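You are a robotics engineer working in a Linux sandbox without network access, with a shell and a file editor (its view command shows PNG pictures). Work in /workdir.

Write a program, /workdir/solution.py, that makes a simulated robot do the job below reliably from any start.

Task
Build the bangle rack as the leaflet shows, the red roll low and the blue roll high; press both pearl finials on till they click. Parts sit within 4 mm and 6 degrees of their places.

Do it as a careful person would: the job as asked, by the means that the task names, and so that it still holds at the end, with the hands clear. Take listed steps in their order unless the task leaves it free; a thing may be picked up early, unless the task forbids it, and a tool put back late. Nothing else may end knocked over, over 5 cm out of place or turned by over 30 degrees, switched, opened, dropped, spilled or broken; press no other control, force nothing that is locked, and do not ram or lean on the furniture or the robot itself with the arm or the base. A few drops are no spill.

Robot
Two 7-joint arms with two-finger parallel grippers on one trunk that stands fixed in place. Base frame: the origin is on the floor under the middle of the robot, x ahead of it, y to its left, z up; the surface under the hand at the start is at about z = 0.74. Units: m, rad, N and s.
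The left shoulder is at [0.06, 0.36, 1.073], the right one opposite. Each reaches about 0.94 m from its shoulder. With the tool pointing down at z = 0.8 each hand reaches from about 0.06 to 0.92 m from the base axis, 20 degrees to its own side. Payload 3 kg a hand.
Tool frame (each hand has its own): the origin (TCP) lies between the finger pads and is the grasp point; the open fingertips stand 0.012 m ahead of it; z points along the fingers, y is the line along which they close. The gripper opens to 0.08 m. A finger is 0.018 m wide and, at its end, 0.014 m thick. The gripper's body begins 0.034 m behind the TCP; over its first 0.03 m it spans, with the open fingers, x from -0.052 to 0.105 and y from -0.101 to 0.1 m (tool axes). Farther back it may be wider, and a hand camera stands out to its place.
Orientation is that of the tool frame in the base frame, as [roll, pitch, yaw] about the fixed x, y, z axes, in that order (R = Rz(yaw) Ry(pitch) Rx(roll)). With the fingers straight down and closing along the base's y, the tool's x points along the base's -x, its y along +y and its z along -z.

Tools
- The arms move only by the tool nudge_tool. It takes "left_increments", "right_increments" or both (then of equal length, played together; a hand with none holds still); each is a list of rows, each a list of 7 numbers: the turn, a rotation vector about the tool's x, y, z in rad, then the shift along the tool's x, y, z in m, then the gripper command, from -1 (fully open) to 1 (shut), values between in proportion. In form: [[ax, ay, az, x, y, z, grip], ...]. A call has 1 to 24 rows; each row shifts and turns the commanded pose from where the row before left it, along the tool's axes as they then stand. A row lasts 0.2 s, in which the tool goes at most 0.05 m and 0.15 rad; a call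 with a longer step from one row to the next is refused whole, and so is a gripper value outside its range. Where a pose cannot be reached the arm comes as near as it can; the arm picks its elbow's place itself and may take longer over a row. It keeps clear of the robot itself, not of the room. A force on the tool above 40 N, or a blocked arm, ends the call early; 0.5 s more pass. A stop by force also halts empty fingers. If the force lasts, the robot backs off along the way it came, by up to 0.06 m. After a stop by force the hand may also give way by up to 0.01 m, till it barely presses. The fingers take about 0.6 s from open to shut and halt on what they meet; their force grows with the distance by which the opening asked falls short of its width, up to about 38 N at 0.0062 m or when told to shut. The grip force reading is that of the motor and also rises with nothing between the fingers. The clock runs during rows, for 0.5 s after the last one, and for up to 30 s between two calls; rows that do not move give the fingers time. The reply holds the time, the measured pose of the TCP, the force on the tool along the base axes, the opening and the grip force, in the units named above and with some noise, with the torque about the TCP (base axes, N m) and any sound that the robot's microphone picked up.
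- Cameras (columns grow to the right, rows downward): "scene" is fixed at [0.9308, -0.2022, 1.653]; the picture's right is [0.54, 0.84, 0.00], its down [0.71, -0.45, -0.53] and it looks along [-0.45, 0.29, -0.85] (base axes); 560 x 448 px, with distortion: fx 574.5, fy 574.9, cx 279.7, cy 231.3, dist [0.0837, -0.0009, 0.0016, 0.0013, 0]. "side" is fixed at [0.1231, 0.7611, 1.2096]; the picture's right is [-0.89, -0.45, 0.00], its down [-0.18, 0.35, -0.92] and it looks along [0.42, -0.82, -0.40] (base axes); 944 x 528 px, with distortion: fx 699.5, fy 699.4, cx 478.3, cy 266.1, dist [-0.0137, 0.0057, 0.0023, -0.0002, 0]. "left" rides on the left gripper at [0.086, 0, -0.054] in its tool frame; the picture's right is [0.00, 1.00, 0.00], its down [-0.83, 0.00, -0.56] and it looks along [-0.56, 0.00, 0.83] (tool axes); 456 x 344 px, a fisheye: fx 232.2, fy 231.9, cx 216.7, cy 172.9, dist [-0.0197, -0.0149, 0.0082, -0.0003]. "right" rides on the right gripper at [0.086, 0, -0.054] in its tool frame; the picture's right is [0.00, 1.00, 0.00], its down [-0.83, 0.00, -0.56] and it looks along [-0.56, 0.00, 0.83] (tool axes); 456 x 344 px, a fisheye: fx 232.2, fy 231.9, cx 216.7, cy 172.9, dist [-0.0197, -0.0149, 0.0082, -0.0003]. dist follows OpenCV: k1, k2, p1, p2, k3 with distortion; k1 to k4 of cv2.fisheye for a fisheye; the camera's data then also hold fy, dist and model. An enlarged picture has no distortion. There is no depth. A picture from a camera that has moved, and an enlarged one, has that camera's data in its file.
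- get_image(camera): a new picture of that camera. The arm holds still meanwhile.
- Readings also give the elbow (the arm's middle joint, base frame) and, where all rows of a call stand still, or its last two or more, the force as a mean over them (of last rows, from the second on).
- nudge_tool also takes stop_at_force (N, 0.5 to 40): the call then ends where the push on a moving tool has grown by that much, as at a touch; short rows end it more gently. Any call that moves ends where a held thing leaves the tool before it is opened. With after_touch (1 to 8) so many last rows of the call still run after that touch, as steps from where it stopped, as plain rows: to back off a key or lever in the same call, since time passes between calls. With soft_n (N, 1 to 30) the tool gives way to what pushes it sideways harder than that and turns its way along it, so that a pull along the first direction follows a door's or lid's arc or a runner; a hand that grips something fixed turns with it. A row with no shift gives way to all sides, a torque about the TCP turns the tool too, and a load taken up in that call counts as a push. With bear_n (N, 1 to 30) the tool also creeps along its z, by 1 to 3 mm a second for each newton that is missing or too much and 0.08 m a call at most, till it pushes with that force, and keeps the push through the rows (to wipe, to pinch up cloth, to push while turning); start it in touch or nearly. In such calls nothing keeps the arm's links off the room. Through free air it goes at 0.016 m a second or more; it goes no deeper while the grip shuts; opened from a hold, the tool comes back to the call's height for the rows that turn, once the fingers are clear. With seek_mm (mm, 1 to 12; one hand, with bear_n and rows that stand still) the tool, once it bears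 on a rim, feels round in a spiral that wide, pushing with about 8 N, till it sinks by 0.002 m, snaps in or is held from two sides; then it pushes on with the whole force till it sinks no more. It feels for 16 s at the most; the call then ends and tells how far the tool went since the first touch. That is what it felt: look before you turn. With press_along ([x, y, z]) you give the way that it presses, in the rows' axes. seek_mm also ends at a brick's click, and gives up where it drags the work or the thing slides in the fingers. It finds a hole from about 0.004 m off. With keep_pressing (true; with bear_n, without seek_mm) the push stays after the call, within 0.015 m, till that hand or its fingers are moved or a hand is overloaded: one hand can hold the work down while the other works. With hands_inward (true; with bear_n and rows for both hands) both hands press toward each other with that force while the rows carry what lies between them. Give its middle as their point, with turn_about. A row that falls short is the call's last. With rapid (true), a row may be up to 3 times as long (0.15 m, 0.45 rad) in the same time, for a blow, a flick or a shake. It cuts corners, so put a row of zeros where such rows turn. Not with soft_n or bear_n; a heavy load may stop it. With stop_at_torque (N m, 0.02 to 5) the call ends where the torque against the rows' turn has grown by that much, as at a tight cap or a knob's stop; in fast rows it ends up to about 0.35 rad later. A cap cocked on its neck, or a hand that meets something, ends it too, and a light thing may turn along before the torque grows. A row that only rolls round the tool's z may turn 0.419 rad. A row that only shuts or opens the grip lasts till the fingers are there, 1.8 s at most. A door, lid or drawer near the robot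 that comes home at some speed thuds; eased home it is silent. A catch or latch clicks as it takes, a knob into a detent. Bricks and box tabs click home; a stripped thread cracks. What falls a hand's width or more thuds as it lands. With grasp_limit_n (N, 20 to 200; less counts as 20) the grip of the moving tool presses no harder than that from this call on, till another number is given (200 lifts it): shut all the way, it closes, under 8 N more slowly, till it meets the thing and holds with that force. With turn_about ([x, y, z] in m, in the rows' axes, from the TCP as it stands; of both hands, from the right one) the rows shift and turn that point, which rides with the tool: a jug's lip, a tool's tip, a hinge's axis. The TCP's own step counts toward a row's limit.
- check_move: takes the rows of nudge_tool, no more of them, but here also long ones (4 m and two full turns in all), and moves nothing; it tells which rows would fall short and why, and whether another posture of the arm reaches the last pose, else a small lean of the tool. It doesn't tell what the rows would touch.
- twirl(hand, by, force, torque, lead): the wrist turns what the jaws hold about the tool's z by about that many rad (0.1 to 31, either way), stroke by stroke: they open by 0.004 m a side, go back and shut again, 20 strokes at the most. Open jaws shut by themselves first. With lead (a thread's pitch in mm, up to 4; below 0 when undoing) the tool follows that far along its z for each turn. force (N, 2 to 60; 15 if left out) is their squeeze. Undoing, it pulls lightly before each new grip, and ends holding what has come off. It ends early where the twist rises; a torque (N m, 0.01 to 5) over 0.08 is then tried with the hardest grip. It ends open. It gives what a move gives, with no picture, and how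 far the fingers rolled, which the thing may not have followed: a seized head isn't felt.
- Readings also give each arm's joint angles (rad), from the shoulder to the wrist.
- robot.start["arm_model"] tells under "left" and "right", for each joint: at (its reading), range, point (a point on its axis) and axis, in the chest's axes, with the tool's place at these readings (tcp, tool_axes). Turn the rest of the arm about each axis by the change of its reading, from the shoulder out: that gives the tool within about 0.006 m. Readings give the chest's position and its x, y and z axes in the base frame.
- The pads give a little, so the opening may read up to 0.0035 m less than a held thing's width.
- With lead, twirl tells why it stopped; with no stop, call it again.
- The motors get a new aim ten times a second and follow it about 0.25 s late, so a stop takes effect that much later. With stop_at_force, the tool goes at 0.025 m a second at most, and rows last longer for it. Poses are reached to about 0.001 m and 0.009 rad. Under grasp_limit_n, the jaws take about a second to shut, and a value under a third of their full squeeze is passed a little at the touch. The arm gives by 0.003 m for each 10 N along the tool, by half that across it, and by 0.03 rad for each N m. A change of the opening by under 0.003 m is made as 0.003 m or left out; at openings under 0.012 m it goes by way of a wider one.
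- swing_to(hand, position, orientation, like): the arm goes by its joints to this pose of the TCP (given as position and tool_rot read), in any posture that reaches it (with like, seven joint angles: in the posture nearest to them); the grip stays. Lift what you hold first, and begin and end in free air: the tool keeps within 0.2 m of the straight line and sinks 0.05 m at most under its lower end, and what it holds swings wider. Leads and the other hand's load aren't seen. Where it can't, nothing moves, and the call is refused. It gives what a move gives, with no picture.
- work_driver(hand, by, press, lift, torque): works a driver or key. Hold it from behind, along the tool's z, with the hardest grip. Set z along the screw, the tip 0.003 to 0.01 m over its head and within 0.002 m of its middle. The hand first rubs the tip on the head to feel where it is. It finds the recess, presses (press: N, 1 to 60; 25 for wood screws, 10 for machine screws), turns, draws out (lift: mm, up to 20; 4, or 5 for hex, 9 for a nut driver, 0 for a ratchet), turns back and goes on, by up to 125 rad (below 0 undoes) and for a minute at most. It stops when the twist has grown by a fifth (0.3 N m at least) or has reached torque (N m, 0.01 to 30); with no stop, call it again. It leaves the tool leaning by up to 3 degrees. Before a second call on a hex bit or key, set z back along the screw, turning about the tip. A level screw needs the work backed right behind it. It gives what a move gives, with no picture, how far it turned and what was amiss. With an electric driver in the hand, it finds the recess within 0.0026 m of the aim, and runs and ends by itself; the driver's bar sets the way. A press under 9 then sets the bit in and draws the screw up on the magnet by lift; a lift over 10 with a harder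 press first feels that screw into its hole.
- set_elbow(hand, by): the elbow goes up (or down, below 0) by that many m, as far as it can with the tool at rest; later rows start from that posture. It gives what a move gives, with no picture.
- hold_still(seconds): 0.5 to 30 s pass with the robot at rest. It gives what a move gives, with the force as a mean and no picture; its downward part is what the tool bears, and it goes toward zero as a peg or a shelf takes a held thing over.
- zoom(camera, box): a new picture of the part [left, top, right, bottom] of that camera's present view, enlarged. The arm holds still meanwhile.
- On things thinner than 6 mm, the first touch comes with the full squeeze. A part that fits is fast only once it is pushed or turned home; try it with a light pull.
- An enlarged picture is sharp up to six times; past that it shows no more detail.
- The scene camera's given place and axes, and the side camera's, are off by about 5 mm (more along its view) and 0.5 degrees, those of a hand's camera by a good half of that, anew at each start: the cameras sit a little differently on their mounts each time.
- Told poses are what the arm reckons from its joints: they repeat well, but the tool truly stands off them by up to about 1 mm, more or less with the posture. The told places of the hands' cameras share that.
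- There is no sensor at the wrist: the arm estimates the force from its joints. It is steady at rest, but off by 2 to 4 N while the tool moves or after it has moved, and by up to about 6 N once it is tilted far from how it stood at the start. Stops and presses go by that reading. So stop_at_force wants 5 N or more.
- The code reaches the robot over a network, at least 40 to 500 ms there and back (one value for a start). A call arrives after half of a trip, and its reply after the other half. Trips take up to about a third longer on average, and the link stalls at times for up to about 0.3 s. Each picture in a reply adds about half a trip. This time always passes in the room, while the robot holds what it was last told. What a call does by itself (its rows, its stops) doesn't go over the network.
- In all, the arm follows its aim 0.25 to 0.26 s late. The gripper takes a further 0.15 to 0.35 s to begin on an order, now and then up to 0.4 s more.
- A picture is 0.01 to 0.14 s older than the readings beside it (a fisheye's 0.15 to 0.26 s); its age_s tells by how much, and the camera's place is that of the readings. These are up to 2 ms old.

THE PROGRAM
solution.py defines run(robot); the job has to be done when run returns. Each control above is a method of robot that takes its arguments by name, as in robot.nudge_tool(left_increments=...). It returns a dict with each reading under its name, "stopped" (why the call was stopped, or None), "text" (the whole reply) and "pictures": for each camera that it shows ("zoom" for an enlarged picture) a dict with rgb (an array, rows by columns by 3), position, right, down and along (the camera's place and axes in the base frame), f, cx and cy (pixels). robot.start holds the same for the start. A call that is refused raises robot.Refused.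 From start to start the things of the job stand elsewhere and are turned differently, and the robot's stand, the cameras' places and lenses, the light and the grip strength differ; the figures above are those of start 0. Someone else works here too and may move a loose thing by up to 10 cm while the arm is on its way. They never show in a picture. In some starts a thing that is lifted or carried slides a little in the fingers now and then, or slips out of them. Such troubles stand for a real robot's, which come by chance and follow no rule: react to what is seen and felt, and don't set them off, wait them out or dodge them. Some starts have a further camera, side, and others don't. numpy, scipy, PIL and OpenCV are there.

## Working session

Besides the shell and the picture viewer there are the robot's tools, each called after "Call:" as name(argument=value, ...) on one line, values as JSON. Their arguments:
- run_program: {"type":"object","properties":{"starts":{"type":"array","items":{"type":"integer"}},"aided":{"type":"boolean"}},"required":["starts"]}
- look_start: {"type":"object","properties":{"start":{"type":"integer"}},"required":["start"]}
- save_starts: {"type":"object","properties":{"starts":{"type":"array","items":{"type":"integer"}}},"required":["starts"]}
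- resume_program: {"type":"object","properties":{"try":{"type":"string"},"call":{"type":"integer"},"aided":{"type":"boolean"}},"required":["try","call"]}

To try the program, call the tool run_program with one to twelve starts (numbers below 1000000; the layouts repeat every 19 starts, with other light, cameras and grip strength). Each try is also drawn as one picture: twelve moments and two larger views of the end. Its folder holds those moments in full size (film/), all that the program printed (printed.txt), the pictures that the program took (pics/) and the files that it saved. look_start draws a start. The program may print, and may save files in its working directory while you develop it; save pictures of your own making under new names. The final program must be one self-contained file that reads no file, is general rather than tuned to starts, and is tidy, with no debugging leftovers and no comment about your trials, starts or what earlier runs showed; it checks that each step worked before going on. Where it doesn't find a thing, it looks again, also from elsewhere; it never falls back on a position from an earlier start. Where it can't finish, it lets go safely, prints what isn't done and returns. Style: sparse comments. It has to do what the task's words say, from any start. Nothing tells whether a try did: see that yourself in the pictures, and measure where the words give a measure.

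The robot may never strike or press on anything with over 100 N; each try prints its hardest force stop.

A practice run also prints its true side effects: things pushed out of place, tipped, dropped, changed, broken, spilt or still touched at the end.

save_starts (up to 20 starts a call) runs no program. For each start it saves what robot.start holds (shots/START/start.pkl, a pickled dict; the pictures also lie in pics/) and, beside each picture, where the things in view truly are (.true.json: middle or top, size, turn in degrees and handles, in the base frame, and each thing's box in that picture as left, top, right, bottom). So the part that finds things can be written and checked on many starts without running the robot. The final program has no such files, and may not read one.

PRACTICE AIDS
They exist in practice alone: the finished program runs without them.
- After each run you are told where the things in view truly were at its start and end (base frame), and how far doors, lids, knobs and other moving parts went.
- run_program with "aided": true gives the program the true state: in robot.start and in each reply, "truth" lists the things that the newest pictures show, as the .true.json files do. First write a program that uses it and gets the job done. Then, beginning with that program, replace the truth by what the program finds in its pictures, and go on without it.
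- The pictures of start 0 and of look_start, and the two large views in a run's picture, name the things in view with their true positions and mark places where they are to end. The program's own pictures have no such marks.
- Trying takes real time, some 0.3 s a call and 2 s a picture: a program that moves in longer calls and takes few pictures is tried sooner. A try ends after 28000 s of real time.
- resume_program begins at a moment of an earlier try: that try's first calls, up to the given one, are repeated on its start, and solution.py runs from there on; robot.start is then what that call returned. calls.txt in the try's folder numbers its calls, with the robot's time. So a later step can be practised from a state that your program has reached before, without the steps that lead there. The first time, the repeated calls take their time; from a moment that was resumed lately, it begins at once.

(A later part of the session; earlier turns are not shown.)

```bash
cd /workdir/dev; cat s2b_find.py
```

```text
# ---------------------------------------------------------------- finding things

def surface_at(p):
    x, y = abs(p[0]), abs(p[1])
    return PLINTH_TOP if x < 0.07 and y < 0.1 else 0.0 if x < 0.14 and y < 0.28 else TABLE


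def landing(eye, through, height):
    """Where a ray first passes that high over the plinth, the board or the table."""
    for z in (PLINTH_TOP, 0.0, TABLE):
        p = eye + (through - eye) * (z + height - eye[2]) / (through[2] - eye[2])
        if surface_at(p) >= z:
            return p


def pale_spots(view, blockers):
    """Places that may be finials, as (strength, point), the likeliest first."""
    xs, ys = np.arange(-0.36, 0.36, 0.002), np.arange(-0.62, 0.62, 0.002)
    plan, there = view.plan(xs, ys, 2 * MM)
    light = np.log(plan[..., 2] + 0.3 * plan[..., 1] + 15)
    soft = cv2.GaussianBlur(light, (0, 0), 1.0)
    round_about = [np.roll(soft, (round(7 * np.cos(a)), round(7 * np.sin(a))), (0, 1)) for a in np.arange(12) * PI / 6]
    round_about = np.sort(round_about, 0)
    strength = (cv2.GaussianBlur(light, (0, 0), 1.8) - (round_about[8] + round_about[10]) / 2) * there
    i, j = np.nonzero((strength == cv2.dilate(strength, np.ones((11, 11)))) & (strength > 0.03))
    points = np.reshape([landing(view.place, np.array([x, y, 2 * MM]), 8 * MM) for x, y in zip(xs[i], ys[j])], (-1, 3))
    free = view.clear(points, blockers) & (view.scale(points) > 330) & (blockers.distance(points) > 5 * MM)
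    return sorted(zip(strength[i, j][free], points[free]), key=lambda spot: -spot[0])


def likely_spots(views, blockers):
    """The pale spots of all views, ranked by how well the views that see them agree."""
    spots = [pale_spots(view, blockers) for view in views]
    ranked = []
    for _, p in [spot for found in spots for spot in found[:8]]:
        strengths = [max([s for s, q in found if norm(q - p) < 0.016], default=0) for view, found in zip(views, spots)
                     if view.clear(p[None], blockers)[0] and view.scale(p) > 330]
        ranked.append((sum(strengths) / (len(strengths) + 0.7), p))
    best = []
    for strength, p in sorted(ranked, key=lambda r: -r[0]):
        if strength > 0.055 and all(norm(p - q) > 0.02 for q in best):
            best.append(p)
    return best


def find_ball(view, near, reach, blockers):
    """The fit of a finial within reach of a point, or None."""
    ray = unit(near - view.place)
    u = unit(np.cross(ray, [0.61, 0.79, 0.03]))
    v = np.cross(ray, u)
    step = 0.4 * MM
    grid = np.arange(-reach - 11 * MM, reach + 11 * MM, step)
    q = view.project(near + grid[:, None, None] * u + grid[None, :, None] * v)
    patch = cv2.GaussianBlur(np.log(view.sample(q) + 15), (0, 0), 1.0)
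    slope = np.gradient(patch, axis=0) + 1j * np.gradient(patch, axis=1)
    slope *= view.inside(q)[..., None]
    size = np.sqrt((np.abs(slope) ** 2).mean(2)) + 0.008
    k = np.arange(-27, 28) * step
    at = k[:, None] + 1j * k[None]
    ring = np.exp(-0.5 * ((np.abs(at) - PEARL_R) / (0.4 * MM)) ** 2)
    out = np.exp(-1j * np.angle(at))
    score = (0.7 * fftconvolve((slope ** 2).mean(2) / size ** 2, ring * out ** 2, 'valid')
             + 0.3 * fftconvolve(slope[..., 2] / size, ring * out, 'valid')).real / ring.sum()
    i, j = np.unravel_index(score.argmax(), score.shape)
    guess = frame([u, v, ray], near + grid[i + 27] * u + grid[j + 27] * v)
    fit = fit_part([view], PEARL, guess, [0.002, 0.002, 0.008, 1e-6, 1e-6, 1e-6], 0.8 * MM, blockers)
    fit.score, fit.middle = score[i, j], fit.pose[:3, 3]
    return fit


def meeting(sightings):
    """The point nearest to the rays of (view, middle) sightings, and how far they pass from it."""
    A, b = np.zeros((3, 3)), np.zeros(3)
    for view, middle in sightings:
        ray = unit(middle - view.place)
        weight = (np.eye(3) - 0.995 * np.outer(ray, ray)) / norm(middle - view.place) ** 2
        A, b = A + weight, b + weight @ middle
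    p = np.linalg.solve(A, b)
    return p, max(norm(np.cross(p - middle, unit(middle - view.place))) for view, middle in sightings)


def find_hole(sightings):
    """The way a finial's hole faces and how dark it showed, from (view, middle) sightings."""
    n = np.arange(3000) + 0.5
    z, a = 1 - n / 1500, n * PI * (3 - np.sqrt(5))
    ways = np.stack([np.sqrt(1 - z * z) * np.cos(a), np.sqrt(1 - z * z) * np.sin(a), z], 1)
    u = unit(np.cross(ways, [0.61, 0.79, 0.03]))
    a = (np.arange(12) * PI / 6)[None, :, None]
    ring = np.cos(a) * u[:, None] + np.sin(a) * np.cross(ways, u)[:, None]
    total, weight = 0, 0
    for view, middle in sightings:
        facing = ways @ unit(view.place - middle)
        grey = np.log(view.soft.sum(2) + 30)
        inner, mid, outer = [view.sample(view.project(middle + ways[:, None] * depth * MM + ring * r * MM), grey)
                             for depth, r in ((6.3, 1.0), (6.3, 2.2), (7, 4.8))]
        dark = np.sort(outer, 1)[:, :6].mean(1) - (inner.mean(1) + 2 * mid.mean(1)) / 3
        w = np.clip(facing - 0.15, 0, 0.6)
        total, weight = total + w * dark, weight + w
    score = total / (weight + 0.2)
    return ways[score.argmax()], score.max()


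def find_leaflet(views, blockers):
    """The pose of the leaflet's lower edge, where pale paper begins on the wooden table."""
    xs, ys = np.arange(0.1, 0.4, 0.002), np.arange(-0.5, 0.5, 0.01)
    X = np.stack(np.broadcast_arrays(xs[:, None], ys[None], TABLE), -1)
    total, count = 0, 0
    for view in views:
        tint = np.clip(tints(view.plan(xs, ys, TABLE)[0])[..., 0], -0.1, 0.7)
        seen = view.clear(X.reshape(-1, 3), blockers).reshape(tint.shape)
        step = cv2.blur(np.roll(tint, 3, 0) - np.roll(tint, -3, 0), (1, 3))
        seen &= np.roll(seen, 4, 0) & np.roll(seen, -4, 0)
        total, count = total + np.clip(step, -0.1, 0.25) * seen, count + seen
    step = total / (count + 0.3)
    best = (-1.0, None)
    for yaw in np.radians(np.arange(-30, 30.1, 1.0)):
        shift = np.round(-np.tan(yaw) * ys / 0.002).astype(int)
        sheared = np.take_along_axis(step, np.clip(np.arange(len(xs))[:, None] + shift, 0, len(xs) - 1), 0)
        score = uniform_filter1d(sheared, int(round(42 * np.cos(yaw))), 1, mode='constant')
        i, j = np.unravel_index(score.argmax(), score.shape)
        if score[i, j] > best[0]:
            best = score[i, j], placed(xs[i] - np.tan(yaw) * ys[j], ys[j], TABLE, yaw)
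    return best


def coloured(rgb, colour):
    r, g, b = np.moveaxis(rgb + 4, -1, 0)
    if colour == 'red':
        return (r > 2.8 * g) & (r > 2.5 * b) & (r > 35)
    return (b > 1.9 * r) & (b > 1.25 * g) & (b > 30)


def flattened(view, colour):
    """The view with the roll's ribs and shading painted over."""
    flat = copy.copy(view)
    mask = cv2.morphologyEx(coloured(view.soft, colour).astype(np.uint8), cv2.MORPH_CLOSE, np.ones((3, 3)))
    paint = (220, 0, 0) if colour == 'red' else (0, 30, 220)
    flat.soft = cv2.GaussianBlur(np.where(mask[..., None] > 0, np.float32(paint), view.rgb), (0, 0), 0.8)
    return flat


def roll_patch(view, colour, near=None):
    """A first guess at a lying roll from its colour: (area, pose), or None."""
    xs, ys = np.arange(-0.36, 0.36, 0.002), np.arange(-0.62, 0.62, 0.002)
    plan, there = view.plan(xs, ys, ROLL_R)
    mask = cv2.morphologyEx((coloured(plan, colour) & there).astype(np.uint8), cv2.MORPH_CLOSE, np.ones((3, 3)))
    count, labels = cv2.connectedComponents(cv2.morphologyEx(mask, cv2.MORPH_OPEN, np.ones((5, 5))))
    found = []
    for k in range(1, count):
        i, j = np.nonzero(labels == k)
        (x, y), sides, angle = cv2.minAreaRect(np.stack([xs[i], ys[j]], 1).astype(np.float32) / MM)
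        if 60 < max(sides) < 200 and 12 < min(sides) < 55 and (near is None or norm(near[:2] - (x * MM, y * MM)) < 0.2):
            yaw = np.radians(angle + 90 * (sides[1] > sides[0]))
            middle = landing(view.place, np.array([x, y, 15.0]) * MM, ROLL_R)
            found.append((len(i) * 4 * MM ** 2, placed(*middle, yaw)))
    return max(found, key=lambda f: f[0], default=None)
```

```bash
cd /workdir/dev; cat s3_arm.py s4_parts.py
```

```text
# ---------------------------------------------------------------- arms

class Chain:
    """An arm's joints, for choosing postures."""

    def __init__(self, model, chest):
        self.rest = np.array(model['at'])
        self.low, self.high = np.array(model['range']).T + [[0.12], [-0.12]]
        self.points = apply(chest, model['point'])
        self.axes = unit(np.array(model['axis']) @ chest[:3, :3].T)
        self.tool = chest @ frame(model['tool_axes'], model['tcp'])

    def forward(self, q):
        turns = Rotation.from_rotvec(self.axes * (q - self.rest)[:, None]).as_matrix()
        T, step, points, axes = np.eye(4), np.eye(4), [], []
        for R, p, a in zip(turns, self.points, self.axes):
            points.append(T[:3, :3] @ p + T[:3, 3])
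            axes.append(T[:3, :3] @ a)
            step[:3, :3], step[:3, 3] = R, p - R @ p
            T = T @ step
        return T @ self.tool, np.array(points), np.array(axes)

    def solve(self, T, swivels=(0.0, 0.35, -0.35)):
        """Joint angles with the elbow up, or None."""
        out = T[:3, 3] - 0.15 * T[:3, 2] - self.points[0]
        if norm(out) > 0.85:
            return None
        free, middle = [0, 1, 3, 4, 5, 6], (self.low[6] + self.high[6]) / 2
        for swivel in swivels:
            q = np.array([np.arctan2(out[1], out[0]) * self.axes[0, 2], 0.2, swivel, 2.0, 0, 0.9, 0])
            now, _, axes = self.forward(q)
            q[6] = turn_of(T[:3, :3] @ now[:3, :3].T) @ axes[6]
            for _ in range(30):
                now, points, axes = self.forward(q)
                miss = np.concatenate([T[:3, 3] - now[:3, 3], 0.3 * turn_of(T[:3, :3] @ now[:3, :3].T)])
                if norm(miss) < 0.5 * MM:
                    break
                J = np.concatenate([np.cross(axes, now[:3, 3] - points), 0.3 * axes], 1)[free].T
                step = J.T @ np.linalg.solve(J @ J.T + 2e-4 * np.eye(6), miss)
                q[free] += step / max(1, np.abs(step).max() / 0.5)
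                q[6] = wrap(q[6] - middle) + middle
            if norm(miss) < 0.5 * MM and (q > self.low).all() and (q < self.high).all() and q[3] > 0.65:
                return q
        return None


class Rig:
    """The link to the robot, with its newest readings."""

    def __init__(self, robot):
        self.robot = robot
        self.state = dict(robot.start)
        self.scene = Eye('scene', robot.start['pictures']['scene'])
        self.arms = [Arm(self, 'left', 1), Arm(self, 'right', -1)]
        self.settled = False
        self.sounds = []

    def call(self, control, **arguments):
        reply = getattr(self.robot, control)(**arguments)
        if 'left_position' in reply:
            self.state.update(reply)
        self.sounds += [line for line in reply['text'].splitlines() if line.startswith('heard')]
        return reply

    def settle(self, seconds=0.5):
        self.call('hold_still', seconds=seconds)
        self.settled = True
        for arm in self.arms:
            arm.correct_aim()

    def picture(self, eye, box=None):
        if not self.settled:
            self.settle()
        if box is None:
            picture = self.call('get_image', camera=eye.name)['pictures'][eye.name]
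        else:
            picture = self.call('zoom', camera=eye.name, box=[int(v) for v in box])['pictures']['zoom']
        hands, told = Boxes(), None
        for arm in self.arms:
            if arm.eye is eye:
                told = arm.told @ arm.camera_in_tool
            hands += gripper(arm.width, camera=arm.eye is not eye).at(arm.tool)
        return View(eye, picture, hands, told)

    def close_up(self, eye, camera, points, least):
        """An enlarged picture that holds the points; camera is the eye's present pose."""
        q = lens(eye.first, apply(inv(camera), np.reshape(points, (-1, 3))))
        size = np.array(eye.first['rgb'].shape[1::-1])
        middle = np.clip((q.min(0) + q.max(0)) / 2, least / 2, size - least / 2)
        half = np.maximum((q.max(0) - q.min(0)) / 2 + 3, least / 2)
        return self.picture(eye, [*np.maximum(middle - half, 0), *np.minimum(middle + half, size)])


class Arm:
    def __init__(self, rig, name, side):
        self.rig, self.name, self.side = rig, name, side
        self.eye = Eye(name, rig.state['pictures'][name])
        self.aim, self.doubt, self.in_air = None, None, False
        self.lose_aim()
        self.camera_in_tool = inv(self.told) @ told_pose(self.eye.first)
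        self.chain = Chain(rig.state['arm_model'][name], frame(rig.state['chest axes'], rig.state['chest position']))
        self.squeeze = -1.0
        self.parked = False

    def read(self, what):
        return self.rig.state[self.name + '_' + what]

    @property
    def told(self):
        T = np.eye(4)
        T[:3, :3], T[:3, 3] = Rotation.from_euler('xyz', self.read('tool_rot')).as_matrix(), self.read('position')
        return T

    @property
    def tool(self):
        return inv(self.eye.board) @ self.told

    @property
    def goal(self):
        return inv(self.eye.board) @ self.aim

    @property
    def width(self):
        return self.read('width')

    @property
    def force(self):
        return np.array(self.read('contact_force'))

    def sight(self):
        """How an error of the whole commanded path shows at the tool."""
        H = np.eye(6)
        H[:3, 3:] = np.cross(np.eye(3), self.aim[:3, 3]).T
        return H

    def lose_aim(self):
        self.aim = self.told
        back = inv(self.sight())
        self.doubt = back @ np.diag([1.5 * MM] * 3 + [0.006] * 3) ** 2 @ back.T
        self.in_air = False

    def correct_aim(self):
        """The robot does not tell its commanded pose, so it is filtered from the readings at rest."""
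        if not self.in_air or self.astray():
            return
        self.in_air = False
        H = self.sight()
        off = np.concatenate([self.told[:3, 3] - self.aim[:3, 3], turn_of(self.told @ inv(self.aim))])
        gain = self.doubt @ H.T @ inv(H @ self.doubt @ H.T + np.diag([0.5 * MM] * 3 + [0.004] * 3) ** 2)
        self.aim = pose6(gain @ off) @ self.aim
        self.doubt = self.doubt - gain @ H @ self.doubt + np.diag([0.05 * MM] * 3 + [1e-4] * 3) ** 2

    def camera_at(self, T):
        return T @ self.camera_in_tool @ self.eye.mount

    def viewpoint(self, target, yaw, elevation, distance, aside=0.0):
        """The hand's pose from which its camera looks along yaw and down at the target."""
        ray = np.array([np.cos(yaw) * np.cos(elevation), np.sin(yaw) * np.cos(elevation), -np.sin(elevation)])
        T = hand_pose((0, 0, 0), yaw + aside, (0, max(elevation - 1.05, 0) + min(elevation - 0.7, 0)))
        return pose(target - distance * ray - self.camera_at(T)[:3, 3]) @ T

    def look(self, points=None, least=60):
        if points is None:
            return self.rig.picture(self.eye)
        return self.rig.close_up(self.eye, self.camera_at(self.tool), points, least)

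    def coordinates(self, T):
        """Place, yaw and lean of a pose, with the yaw counted within the wrist's range."""
        M = T @ inv(DOWN)
        q = Rotation.from_matrix(M[:3, :3]).as_quat()
        yaw = 2 * np.arctan2(q[2], q[3])
        lean = turn_of(placed(0, 0, 0, -yaw) @ M)[:2]
        middle = self.easy_yaw(T[:3, 3])
        return np.array([*T[:3, 3], middle + wrap(yaw - middle), *lean])

    def easy_yaw(self, p):
        out = p - apply(inv(self.eye.board), self.chain.points[0])
        return np.arctan2(out[1], out[0]) - 0.8 * self.side

    def twist(self, T):
        return abs(self.coordinates(T)[3] - self.easy_yaw(T[:3, 3]))

    def path(self, start, targets, step, turn):
        poses = []
        a = self.coordinates(start)
        for target in targets:
            b = self.coordinates(target)
            n = int(max(1, np.ceil(norm(b[:3] - a[:3]) / step), np.ceil(norm(b[3:] - a[3:]) / turn)))
            poses += [hand_pose(c[:3], c[3], c[4:]) for c in np.linspace(a, b, n + 1)[1:]]
            a = b
        return poses

    def rows(self, poses):
        steps = [inv(a) @ b for a, b in zip([self.goal] + poses, poses)]
        return [[float(v) for v in (*turn_of(s), *s[:3, 3], self.squeeze)] for s in steps]

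    def posture(self, T):
        return self.chain.solve(self.eye.board @ T)

    def swing(self, T):
        """By the joints to a pose high over the work, which also brings the elbow back up."""
        q, aim = self.posture(T), self.eye.board @ T
        if q is None:
            return self.go(T)
        self.rig.settled = self.parked = False
        try:
            reply = self.rig.call('swing_to', hand=self.name, position=aim[:3, 3].tolist(), like=q.tolist(),
                                  orientation=Rotation.from_matrix(aim[:3, :3]).as_euler('xyz').tolist())
        except self.rig.robot.Refused:
            return self.go(T)
        self.lose_aim()
        if reply['stopped']:
            raise Trouble('the %s arm was stopped: %s' % (self.name, reply['stopped']))

    def send(self, rows, **options):
        self.rig.settled = self.parked = False
        return self.rig.call('nudge_tool', **{self.name + '_increments': rows}, **options)

    def move(self, *targets, step=0.035, turn=0.14, **options):
        """Through the targets; gives the reason if the move was stopped."""
        poses = self.path(self.goal, targets, step, turn)
        for i in range(0, len(poses), 24):
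            part = poses[i:i + 24]
            reply = self.send(self.rows(part), **options)
            self.in_air = False
            if reply['stopped']:
                self.stopped_on([self.aim] + [self.eye.board @ T for T in part], reply['stopped'])
                return reply['stopped']
            self.aim = self.eye.board @ part[-1]
        return None

    def stopped_on(self, poses, reason):
        line = poses[-1][:3, 3] - poses[0][:3, 3]
        straight = norm(turn_of(inv(poses[0]) @ poses[-1])) < 0.02 and norm(line) > MM
        if straight and "row's line" in reason:
            line = unit(line)
            self.aim = pose(line * (line @ (self.told[:3, 3] - self.aim[:3, 3]))) @ self.aim
            self.doubt[:3, :3] += np.outer(line, line) * MM ** 2
            if not self.astray():
                return
        self.lose_aim()

    def astray(self):
        off = inv(self.aim) @ self.told
        return norm(off[:3, 3]) > 3 * MM or norm(turn_of(off)) > 0.025

    def go(self, *targets, **options):
        """A move through free air that has to arrive."""
        for _ in range(3):
            stop = self.move(*targets, **options)
            if stop:
                raise Trouble('the %s hand was stopped: %s' % (self.name, stop))
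            self.in_air = True
            if self.astray():
                self.rig.settle()
            if not self.astray():
                return
            self.lose_aim()
            targets = targets[-1:]
        raise Trouble('the %s hand does not reach its aim' % self.name)

    def jaws(self, width, **options):
        self.squeeze = float(np.clip(1 - width / 0.04, -1, 1))
        self.send([[0.0] * 6 + [self.squeeze]], **options)
        return self.width

    def seek(self, force, radius):
        """Presses down and feels round for the hole."""
        self.send([[0.0] * 6 + [self.squeeze]] * 2, bear_n=force, seek_mm=radius / MM,
                  press_along=(-self.tool[2, :3]).tolist())
        self.lose_aim()

    def rise(self):
        if self.goal[2, 3] < HIGH - 5 * MM:
            self.go(raised(self.goal, HIGH - self.goal[2, 3]))

    def park(self):
        if not self.parked:
            self.rise()
            self.swing(inv(self.eye.board) @ hand_pose((0.42, 0.38 * self.side, BOARD_HEIGHT + 0.33)))
            self.parked = True

    def calibrate(self):
        """Finds the camera's mount and the board's place from several sides of the plinth."""
        views = []
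        for x, y, z, yaw, lean in ((0, 0.06, 0.2, 0, 0), (0, -0.06, 0.2, 0, 0), (-0.03, 0, 0.21, -3.0, 0),
                                   (-0.03, 0, 0.2, -1.5, 0), (0, 0.1, 0.21, -1.5, -0.5)):
            self.go(hand_pose((x, y * self.side, z), yaw * self.side, (0, lean)))
            if not views:
                grid = np.arange(-0.05, 0.05, 0.002)
                score, shift = match_board(self.look(), grid, grid, np.radians([-3, 0, 3]))
                if score < 0.5:
                    raise Trouble('the plinth is not where the scene camera saw it')
                self.eye.board = self.eye.board @ shift
            views.append(self.look(PLINTH.points * [1.15, 1.1, 1]))
        self.fit_mount(views, 0.01, 9 * MM)
        self.jaws(0)
        spot = hand_pose((0, 0, PLINTH_TOP + TIP), -PI / 2 * self.side)
        self.go(raised(spot, 0.19), raised(spot, 0.03))
        if not self.move(raised(spot, -0.025), stop_at_force=6):
            raise Trouble('the %s hand does not feel the plinth' % self.name)
        self.rig.settle()
        rise = pose((0, 0, self.tool[2, 3] - spot[2, 3] + 0.3 * MM * max(0.0, self.force[2])))
        self.go(raised(spot, 0.19))
        self.eye.board = self.eye.board @ rise
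        self.eye.mount = inv(self.camera_in_tool) @ inv(rise) @ self.camera_in_tool @ self.eye.mount
        return self.fit_mount(views, 0.02 * MM, 2 * MM)

    def fit_mount(self, views, height_doubt, reach):
        board = self.eye.board
        now = np.concatenate([np.zeros(6), self.eye.mount[:3, 3], turn_of(self.eye.mount)])
        terms = [(v, PLINTH, lambda x, C=inv(v.told) @ board: inv(pose6(x[6:])) @ C @ pose6(x[:6]), Boxes())
                 for v in views]
        fit = Fit(terms, [.01, .01, height_doubt, .003, .003, .03] + [.004] * 3 + [.007] * 3, reaches_from(reach), now)
        if fit.share < 0.6:
            raise Trouble('the %s camera does not make out the plinth' % self.name)
        self.eye.board, self.eye.mount = board @ pose6(fit.x[:6]), pose6(fit.x[6:])
        return fit


# ---------------------------------------------------------------- the parts

YAWS = np.arange(24) * PI / 12
HOLDERS = [placed(0.04, 0.15 * s, 0, yaw) for s in (1, -1) for yaw in (0, PI)]


class Part:
    """goals: its poses in the rack; entry: how far it sinks in there; slack: how far off it may sit."""
    view_elevations, view_distance, views = (0.9, 1.1), 0.27, 2
    hand_starts = [(0, 0, -slid * MM, 0, 0, 0) for slid in (0, 7, 14, 21, 28)]

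    def __init__(self, name):
        self.name = name
        self.pose, self.last = None, np.zeros(3)
        self.done = False
        self.failed_grasps = []

    @property
    def boxes(self):
        return Boxes() if self.pose is None else self.shape.boxes.at(self.pose)

    @property
    def points(self):
        return apply(self.pose, self.shape.points)

    @property
    def middle(self):
        return self.points.mean(0)

    def lose(self):
        if self.pose is not None:
            self.last = self.middle
        self.pose, self.done = None, False

    def prepared(self, view):
        return view

    def view_cost(self, ray):
        return abs(ray @ self.pose[:3, 0]) ** 2

    def follow(self, views, blockers, reach):
        """Corrects the pose from pictures; tells whether the part is about where it was thought to be."""
        fit = fit_part([self.prepared(v) for v in views], self.shape, self.pose, self.sigma, reach, blockers,
                       self.shape.points.mean(0))
        self.share = fit.share
        if fit.share < 0.55 or fit.count < 20:
            return False
        self.pose = fit.pose
        return True

    def in_hand(self, view, tool, blockers):
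        """Corrects the pose of the held part, which may have slid in the fingers."""
        view, pivot = self.prepared(view), apply(inv(self.pose), tool[:3, 3])
        fits = [fit_part([view], self.shape, self.pose, self.hand_sigma, 3 * MM, blockers, pivot, start)
                for start in self.hand_starts]
        fit = max(fits, key=lambda f: f.share - 2 * norm(f.x[:3]))
        self.share = fit.share
        if fit.share > 0.5:
            self.pose = fit.pose
        return fit.share > 0.5

    def off(self, goals):
        """How far the part's far points are from the nearest of these poses."""
        return min(norm(apply(T, self.shape.points) - self.points, axis=1).max() for T in goals)


class End(Part):
    shape, thickness, opening, entry, slack = END, 8 * MM, 0.03, TAB, 6 * MM
    sigma = [0.005, 0.003, 0.002, 0.03, 0.02, 0.02]
    hand_sigma = [0.004, 0.001, 0.012, 0.005, 0.04, 0.005]

    def __init__(self, name, side):
        super().__init__(name)
        self.side = side
        self.goals = [placed(0, SLOT_Y * side, SEAT)]
        self.rests = HOLDERS

    def grasps(self):
        return [(cost, self.pose @ hand_pose((x, 0, 0.111)), self.opening) for cost, x in ((0, 0.024), (0.5, 0.012))]


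class Rail(Part):
    shape, thickness, opening, entry, slack = RAIL, 4 * MM, 0.02, 2 * RAIL_NOTCH, 4 * MM
    sigma = [0.005, 0.003, 0.002, 0.04, 0.01, 0.02]
    hand_sigma = [0.004, 0.001, 0.01, 0.005, 0.04, 0.005]
    hand_starts = Part.hand_starts[:4]
    goals = [placed(0, 0, SEAT + RAIL_FLOOR - RAIL_NOTCH, yaw) for yaw in (-PI / 2, PI / 2)]
    rests = [placed(-0.11, 0, 0, yaw) for yaw in (-PI / 2, PI / 2)]

    def grasps(self):
        return [(30 * z + 10 * abs(x), self.pose @ hand_pose((x, 0, z), yaw), self.opening)
                for z in (0.016, 0.019, 0.022) for x in (0, 0.015, -0.015) for yaw in (0, PI)]


class BangleRoll(Part):
    shape, thickness, opening, entry, slack = ROLL, 2 * ROLL_R, 0.04, 22 * MM, 4.5 * MM
    sigma = [0.01, 0.01, 0.004, 1e-6, 0.08, 0.1]
    hand_sigma = [0.005, 0.001, 0.004, 1e-6, 0.06, 0.01]
    hand_starts = [(0, 0, -slid * MM, 0, pitch, 0) for slid in (0, 6) for pitch in (0, 0.1, -0.1)]
    spins = [pose(r=(0, 0, yaw)) @ pose(r=(spin, 0, 0)) for yaw in (0, PI) for spin in np.radians(np.arange(-80, 81, 5))]

    def __init__(self, colour):
        super().__init__(colour + ' roll')
        self.colour = colour
        x, floor = ROLL_NOTCH[colour]
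        self.goals = [placed(x, 0, SEAT + floor + AXLE_R, PI / 2) @ spin for spin in self.spins]
        places = [placed(x, s * y, z) for s in (1, -1) for x, y, z in
                  ((0.02, 0.235, 0.017), (-0.02, 0.195, ROLL_R), (0, 0.33, TABLE + ROLL_R), (0, 0.41, TABLE + ROLL_R))]
        self.rests = [T @ spin for T in places for spin in self.spins[::2]]

    def prepared(self, view):
        return flattened(view, self.colour)

    def off(self, goals):
        tips = np.array([[AXLE_HALF, 0, 0], [-AXLE_HALF, 0, 0]])
        return min(norm(apply(T, tips) - apply(self.pose, tips), axis=1).max() for T in goals)

    def grasps(self):
        along = self.pose[:3, 0]
        across = unit(np.cross([0, 0, 1], along))
        self.pose = frame([along, across, np.cross(along, across)], self.pose[:3, 3])
        return [(25 * abs(x) + abs(lean) + 80 * back + 30 * (0.05 - opening),
                 self.pose @ hand_pose((x, 0, 0), yaw, (lean, 0)) @ pose((0, 0, MM - back)), opening)
                for x in np.arange(-0.048, 0.049, 0.012) for yaw in (0, PI) for lean in np.arange(-0.6, 0.61, 0.2)
                for back in (0, 0.004, 0.008) for opening in (0.05, 0.038)]


class Finial(Part):
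    shape, thickness, opening, entry, slack = PEARL, 2 * PEARL_R, 0.03, 8 * MM, 3 * MM
    view_elevations, view_distance, views = (0.62, 0.8, 1.0), 0.22, 4

    def __init__(self):
        super().__init__('finial')
        self.hole = None
        self.goals = []

    @property
    def standing(self):
        return self.hole is not None and (self.pose[:3, :3] @ self.hole)[2] < -0.99

    def lose(self):
        super().lose()
        self.hole = None

    def view_cost(self, ray):
        return 0

    def sight(self, view, blockers, reach):
        fit = find_ball(view, self.middle, reach, blockers)
        self.share = fit.share
        good = fit.score > 0.25 and fit.share > 0.55 and fit.count > 15
        return fit.middle if good and abs(norm(fit.middle - view.place) / norm(self.middle - view.place) - 1) < 0.1 else None

    def follow(self, views, blockers, reach):
        middle = self.sight(views[-1], blockers, reach + 4 * MM)
        if middle is None:
            return False
        eye = views[-1].place
        middle = eye + (middle - eye) * (self.middle[2] - eye[2]) / (middle[2] - eye[2])
        if norm(middle - self.middle) > 3 * MM:
            self.hole = None
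        self.pose = pose(middle - self.middle) @ self.pose
        return True

    def in_hand(self, view, tool, blockers):
        middle = self.sight(view, blockers, 7 * MM)
        if middle is not None:
            self.pose = pose(middle - self.middle) @ self.pose
        return middle is not None

    def off(self, goals):
        return min(norm(T[:3, 3] - self.middle) for T in goals)

    def grasps(self, leans=(0, 0.17, -0.17, 0.35, -0.35), deep=True):
        height = self.middle[2] - surface_at(self.middle)
        out = []
        for lean in leans:
            lowest = TIP - (min(height, PEARL_R) - 1.3 * MM - 8 * MM * abs(np.sin(lean))) / np.cos(lean)
            depth = min(lowest, 9 * MM) if deep else 8.5 * MM
            out += [(2 * abs(lean) + 150 * abs(x) + 40 * (0.034 - opening),
                     hand_pose(self.middle, yaw, (0, lean)) @ pose((x, 0, -depth)), opening)
                    for yaw in YAWS for x in (0, 0.003, -0.003) for opening in (0.034, 0.025)]
        return out
```

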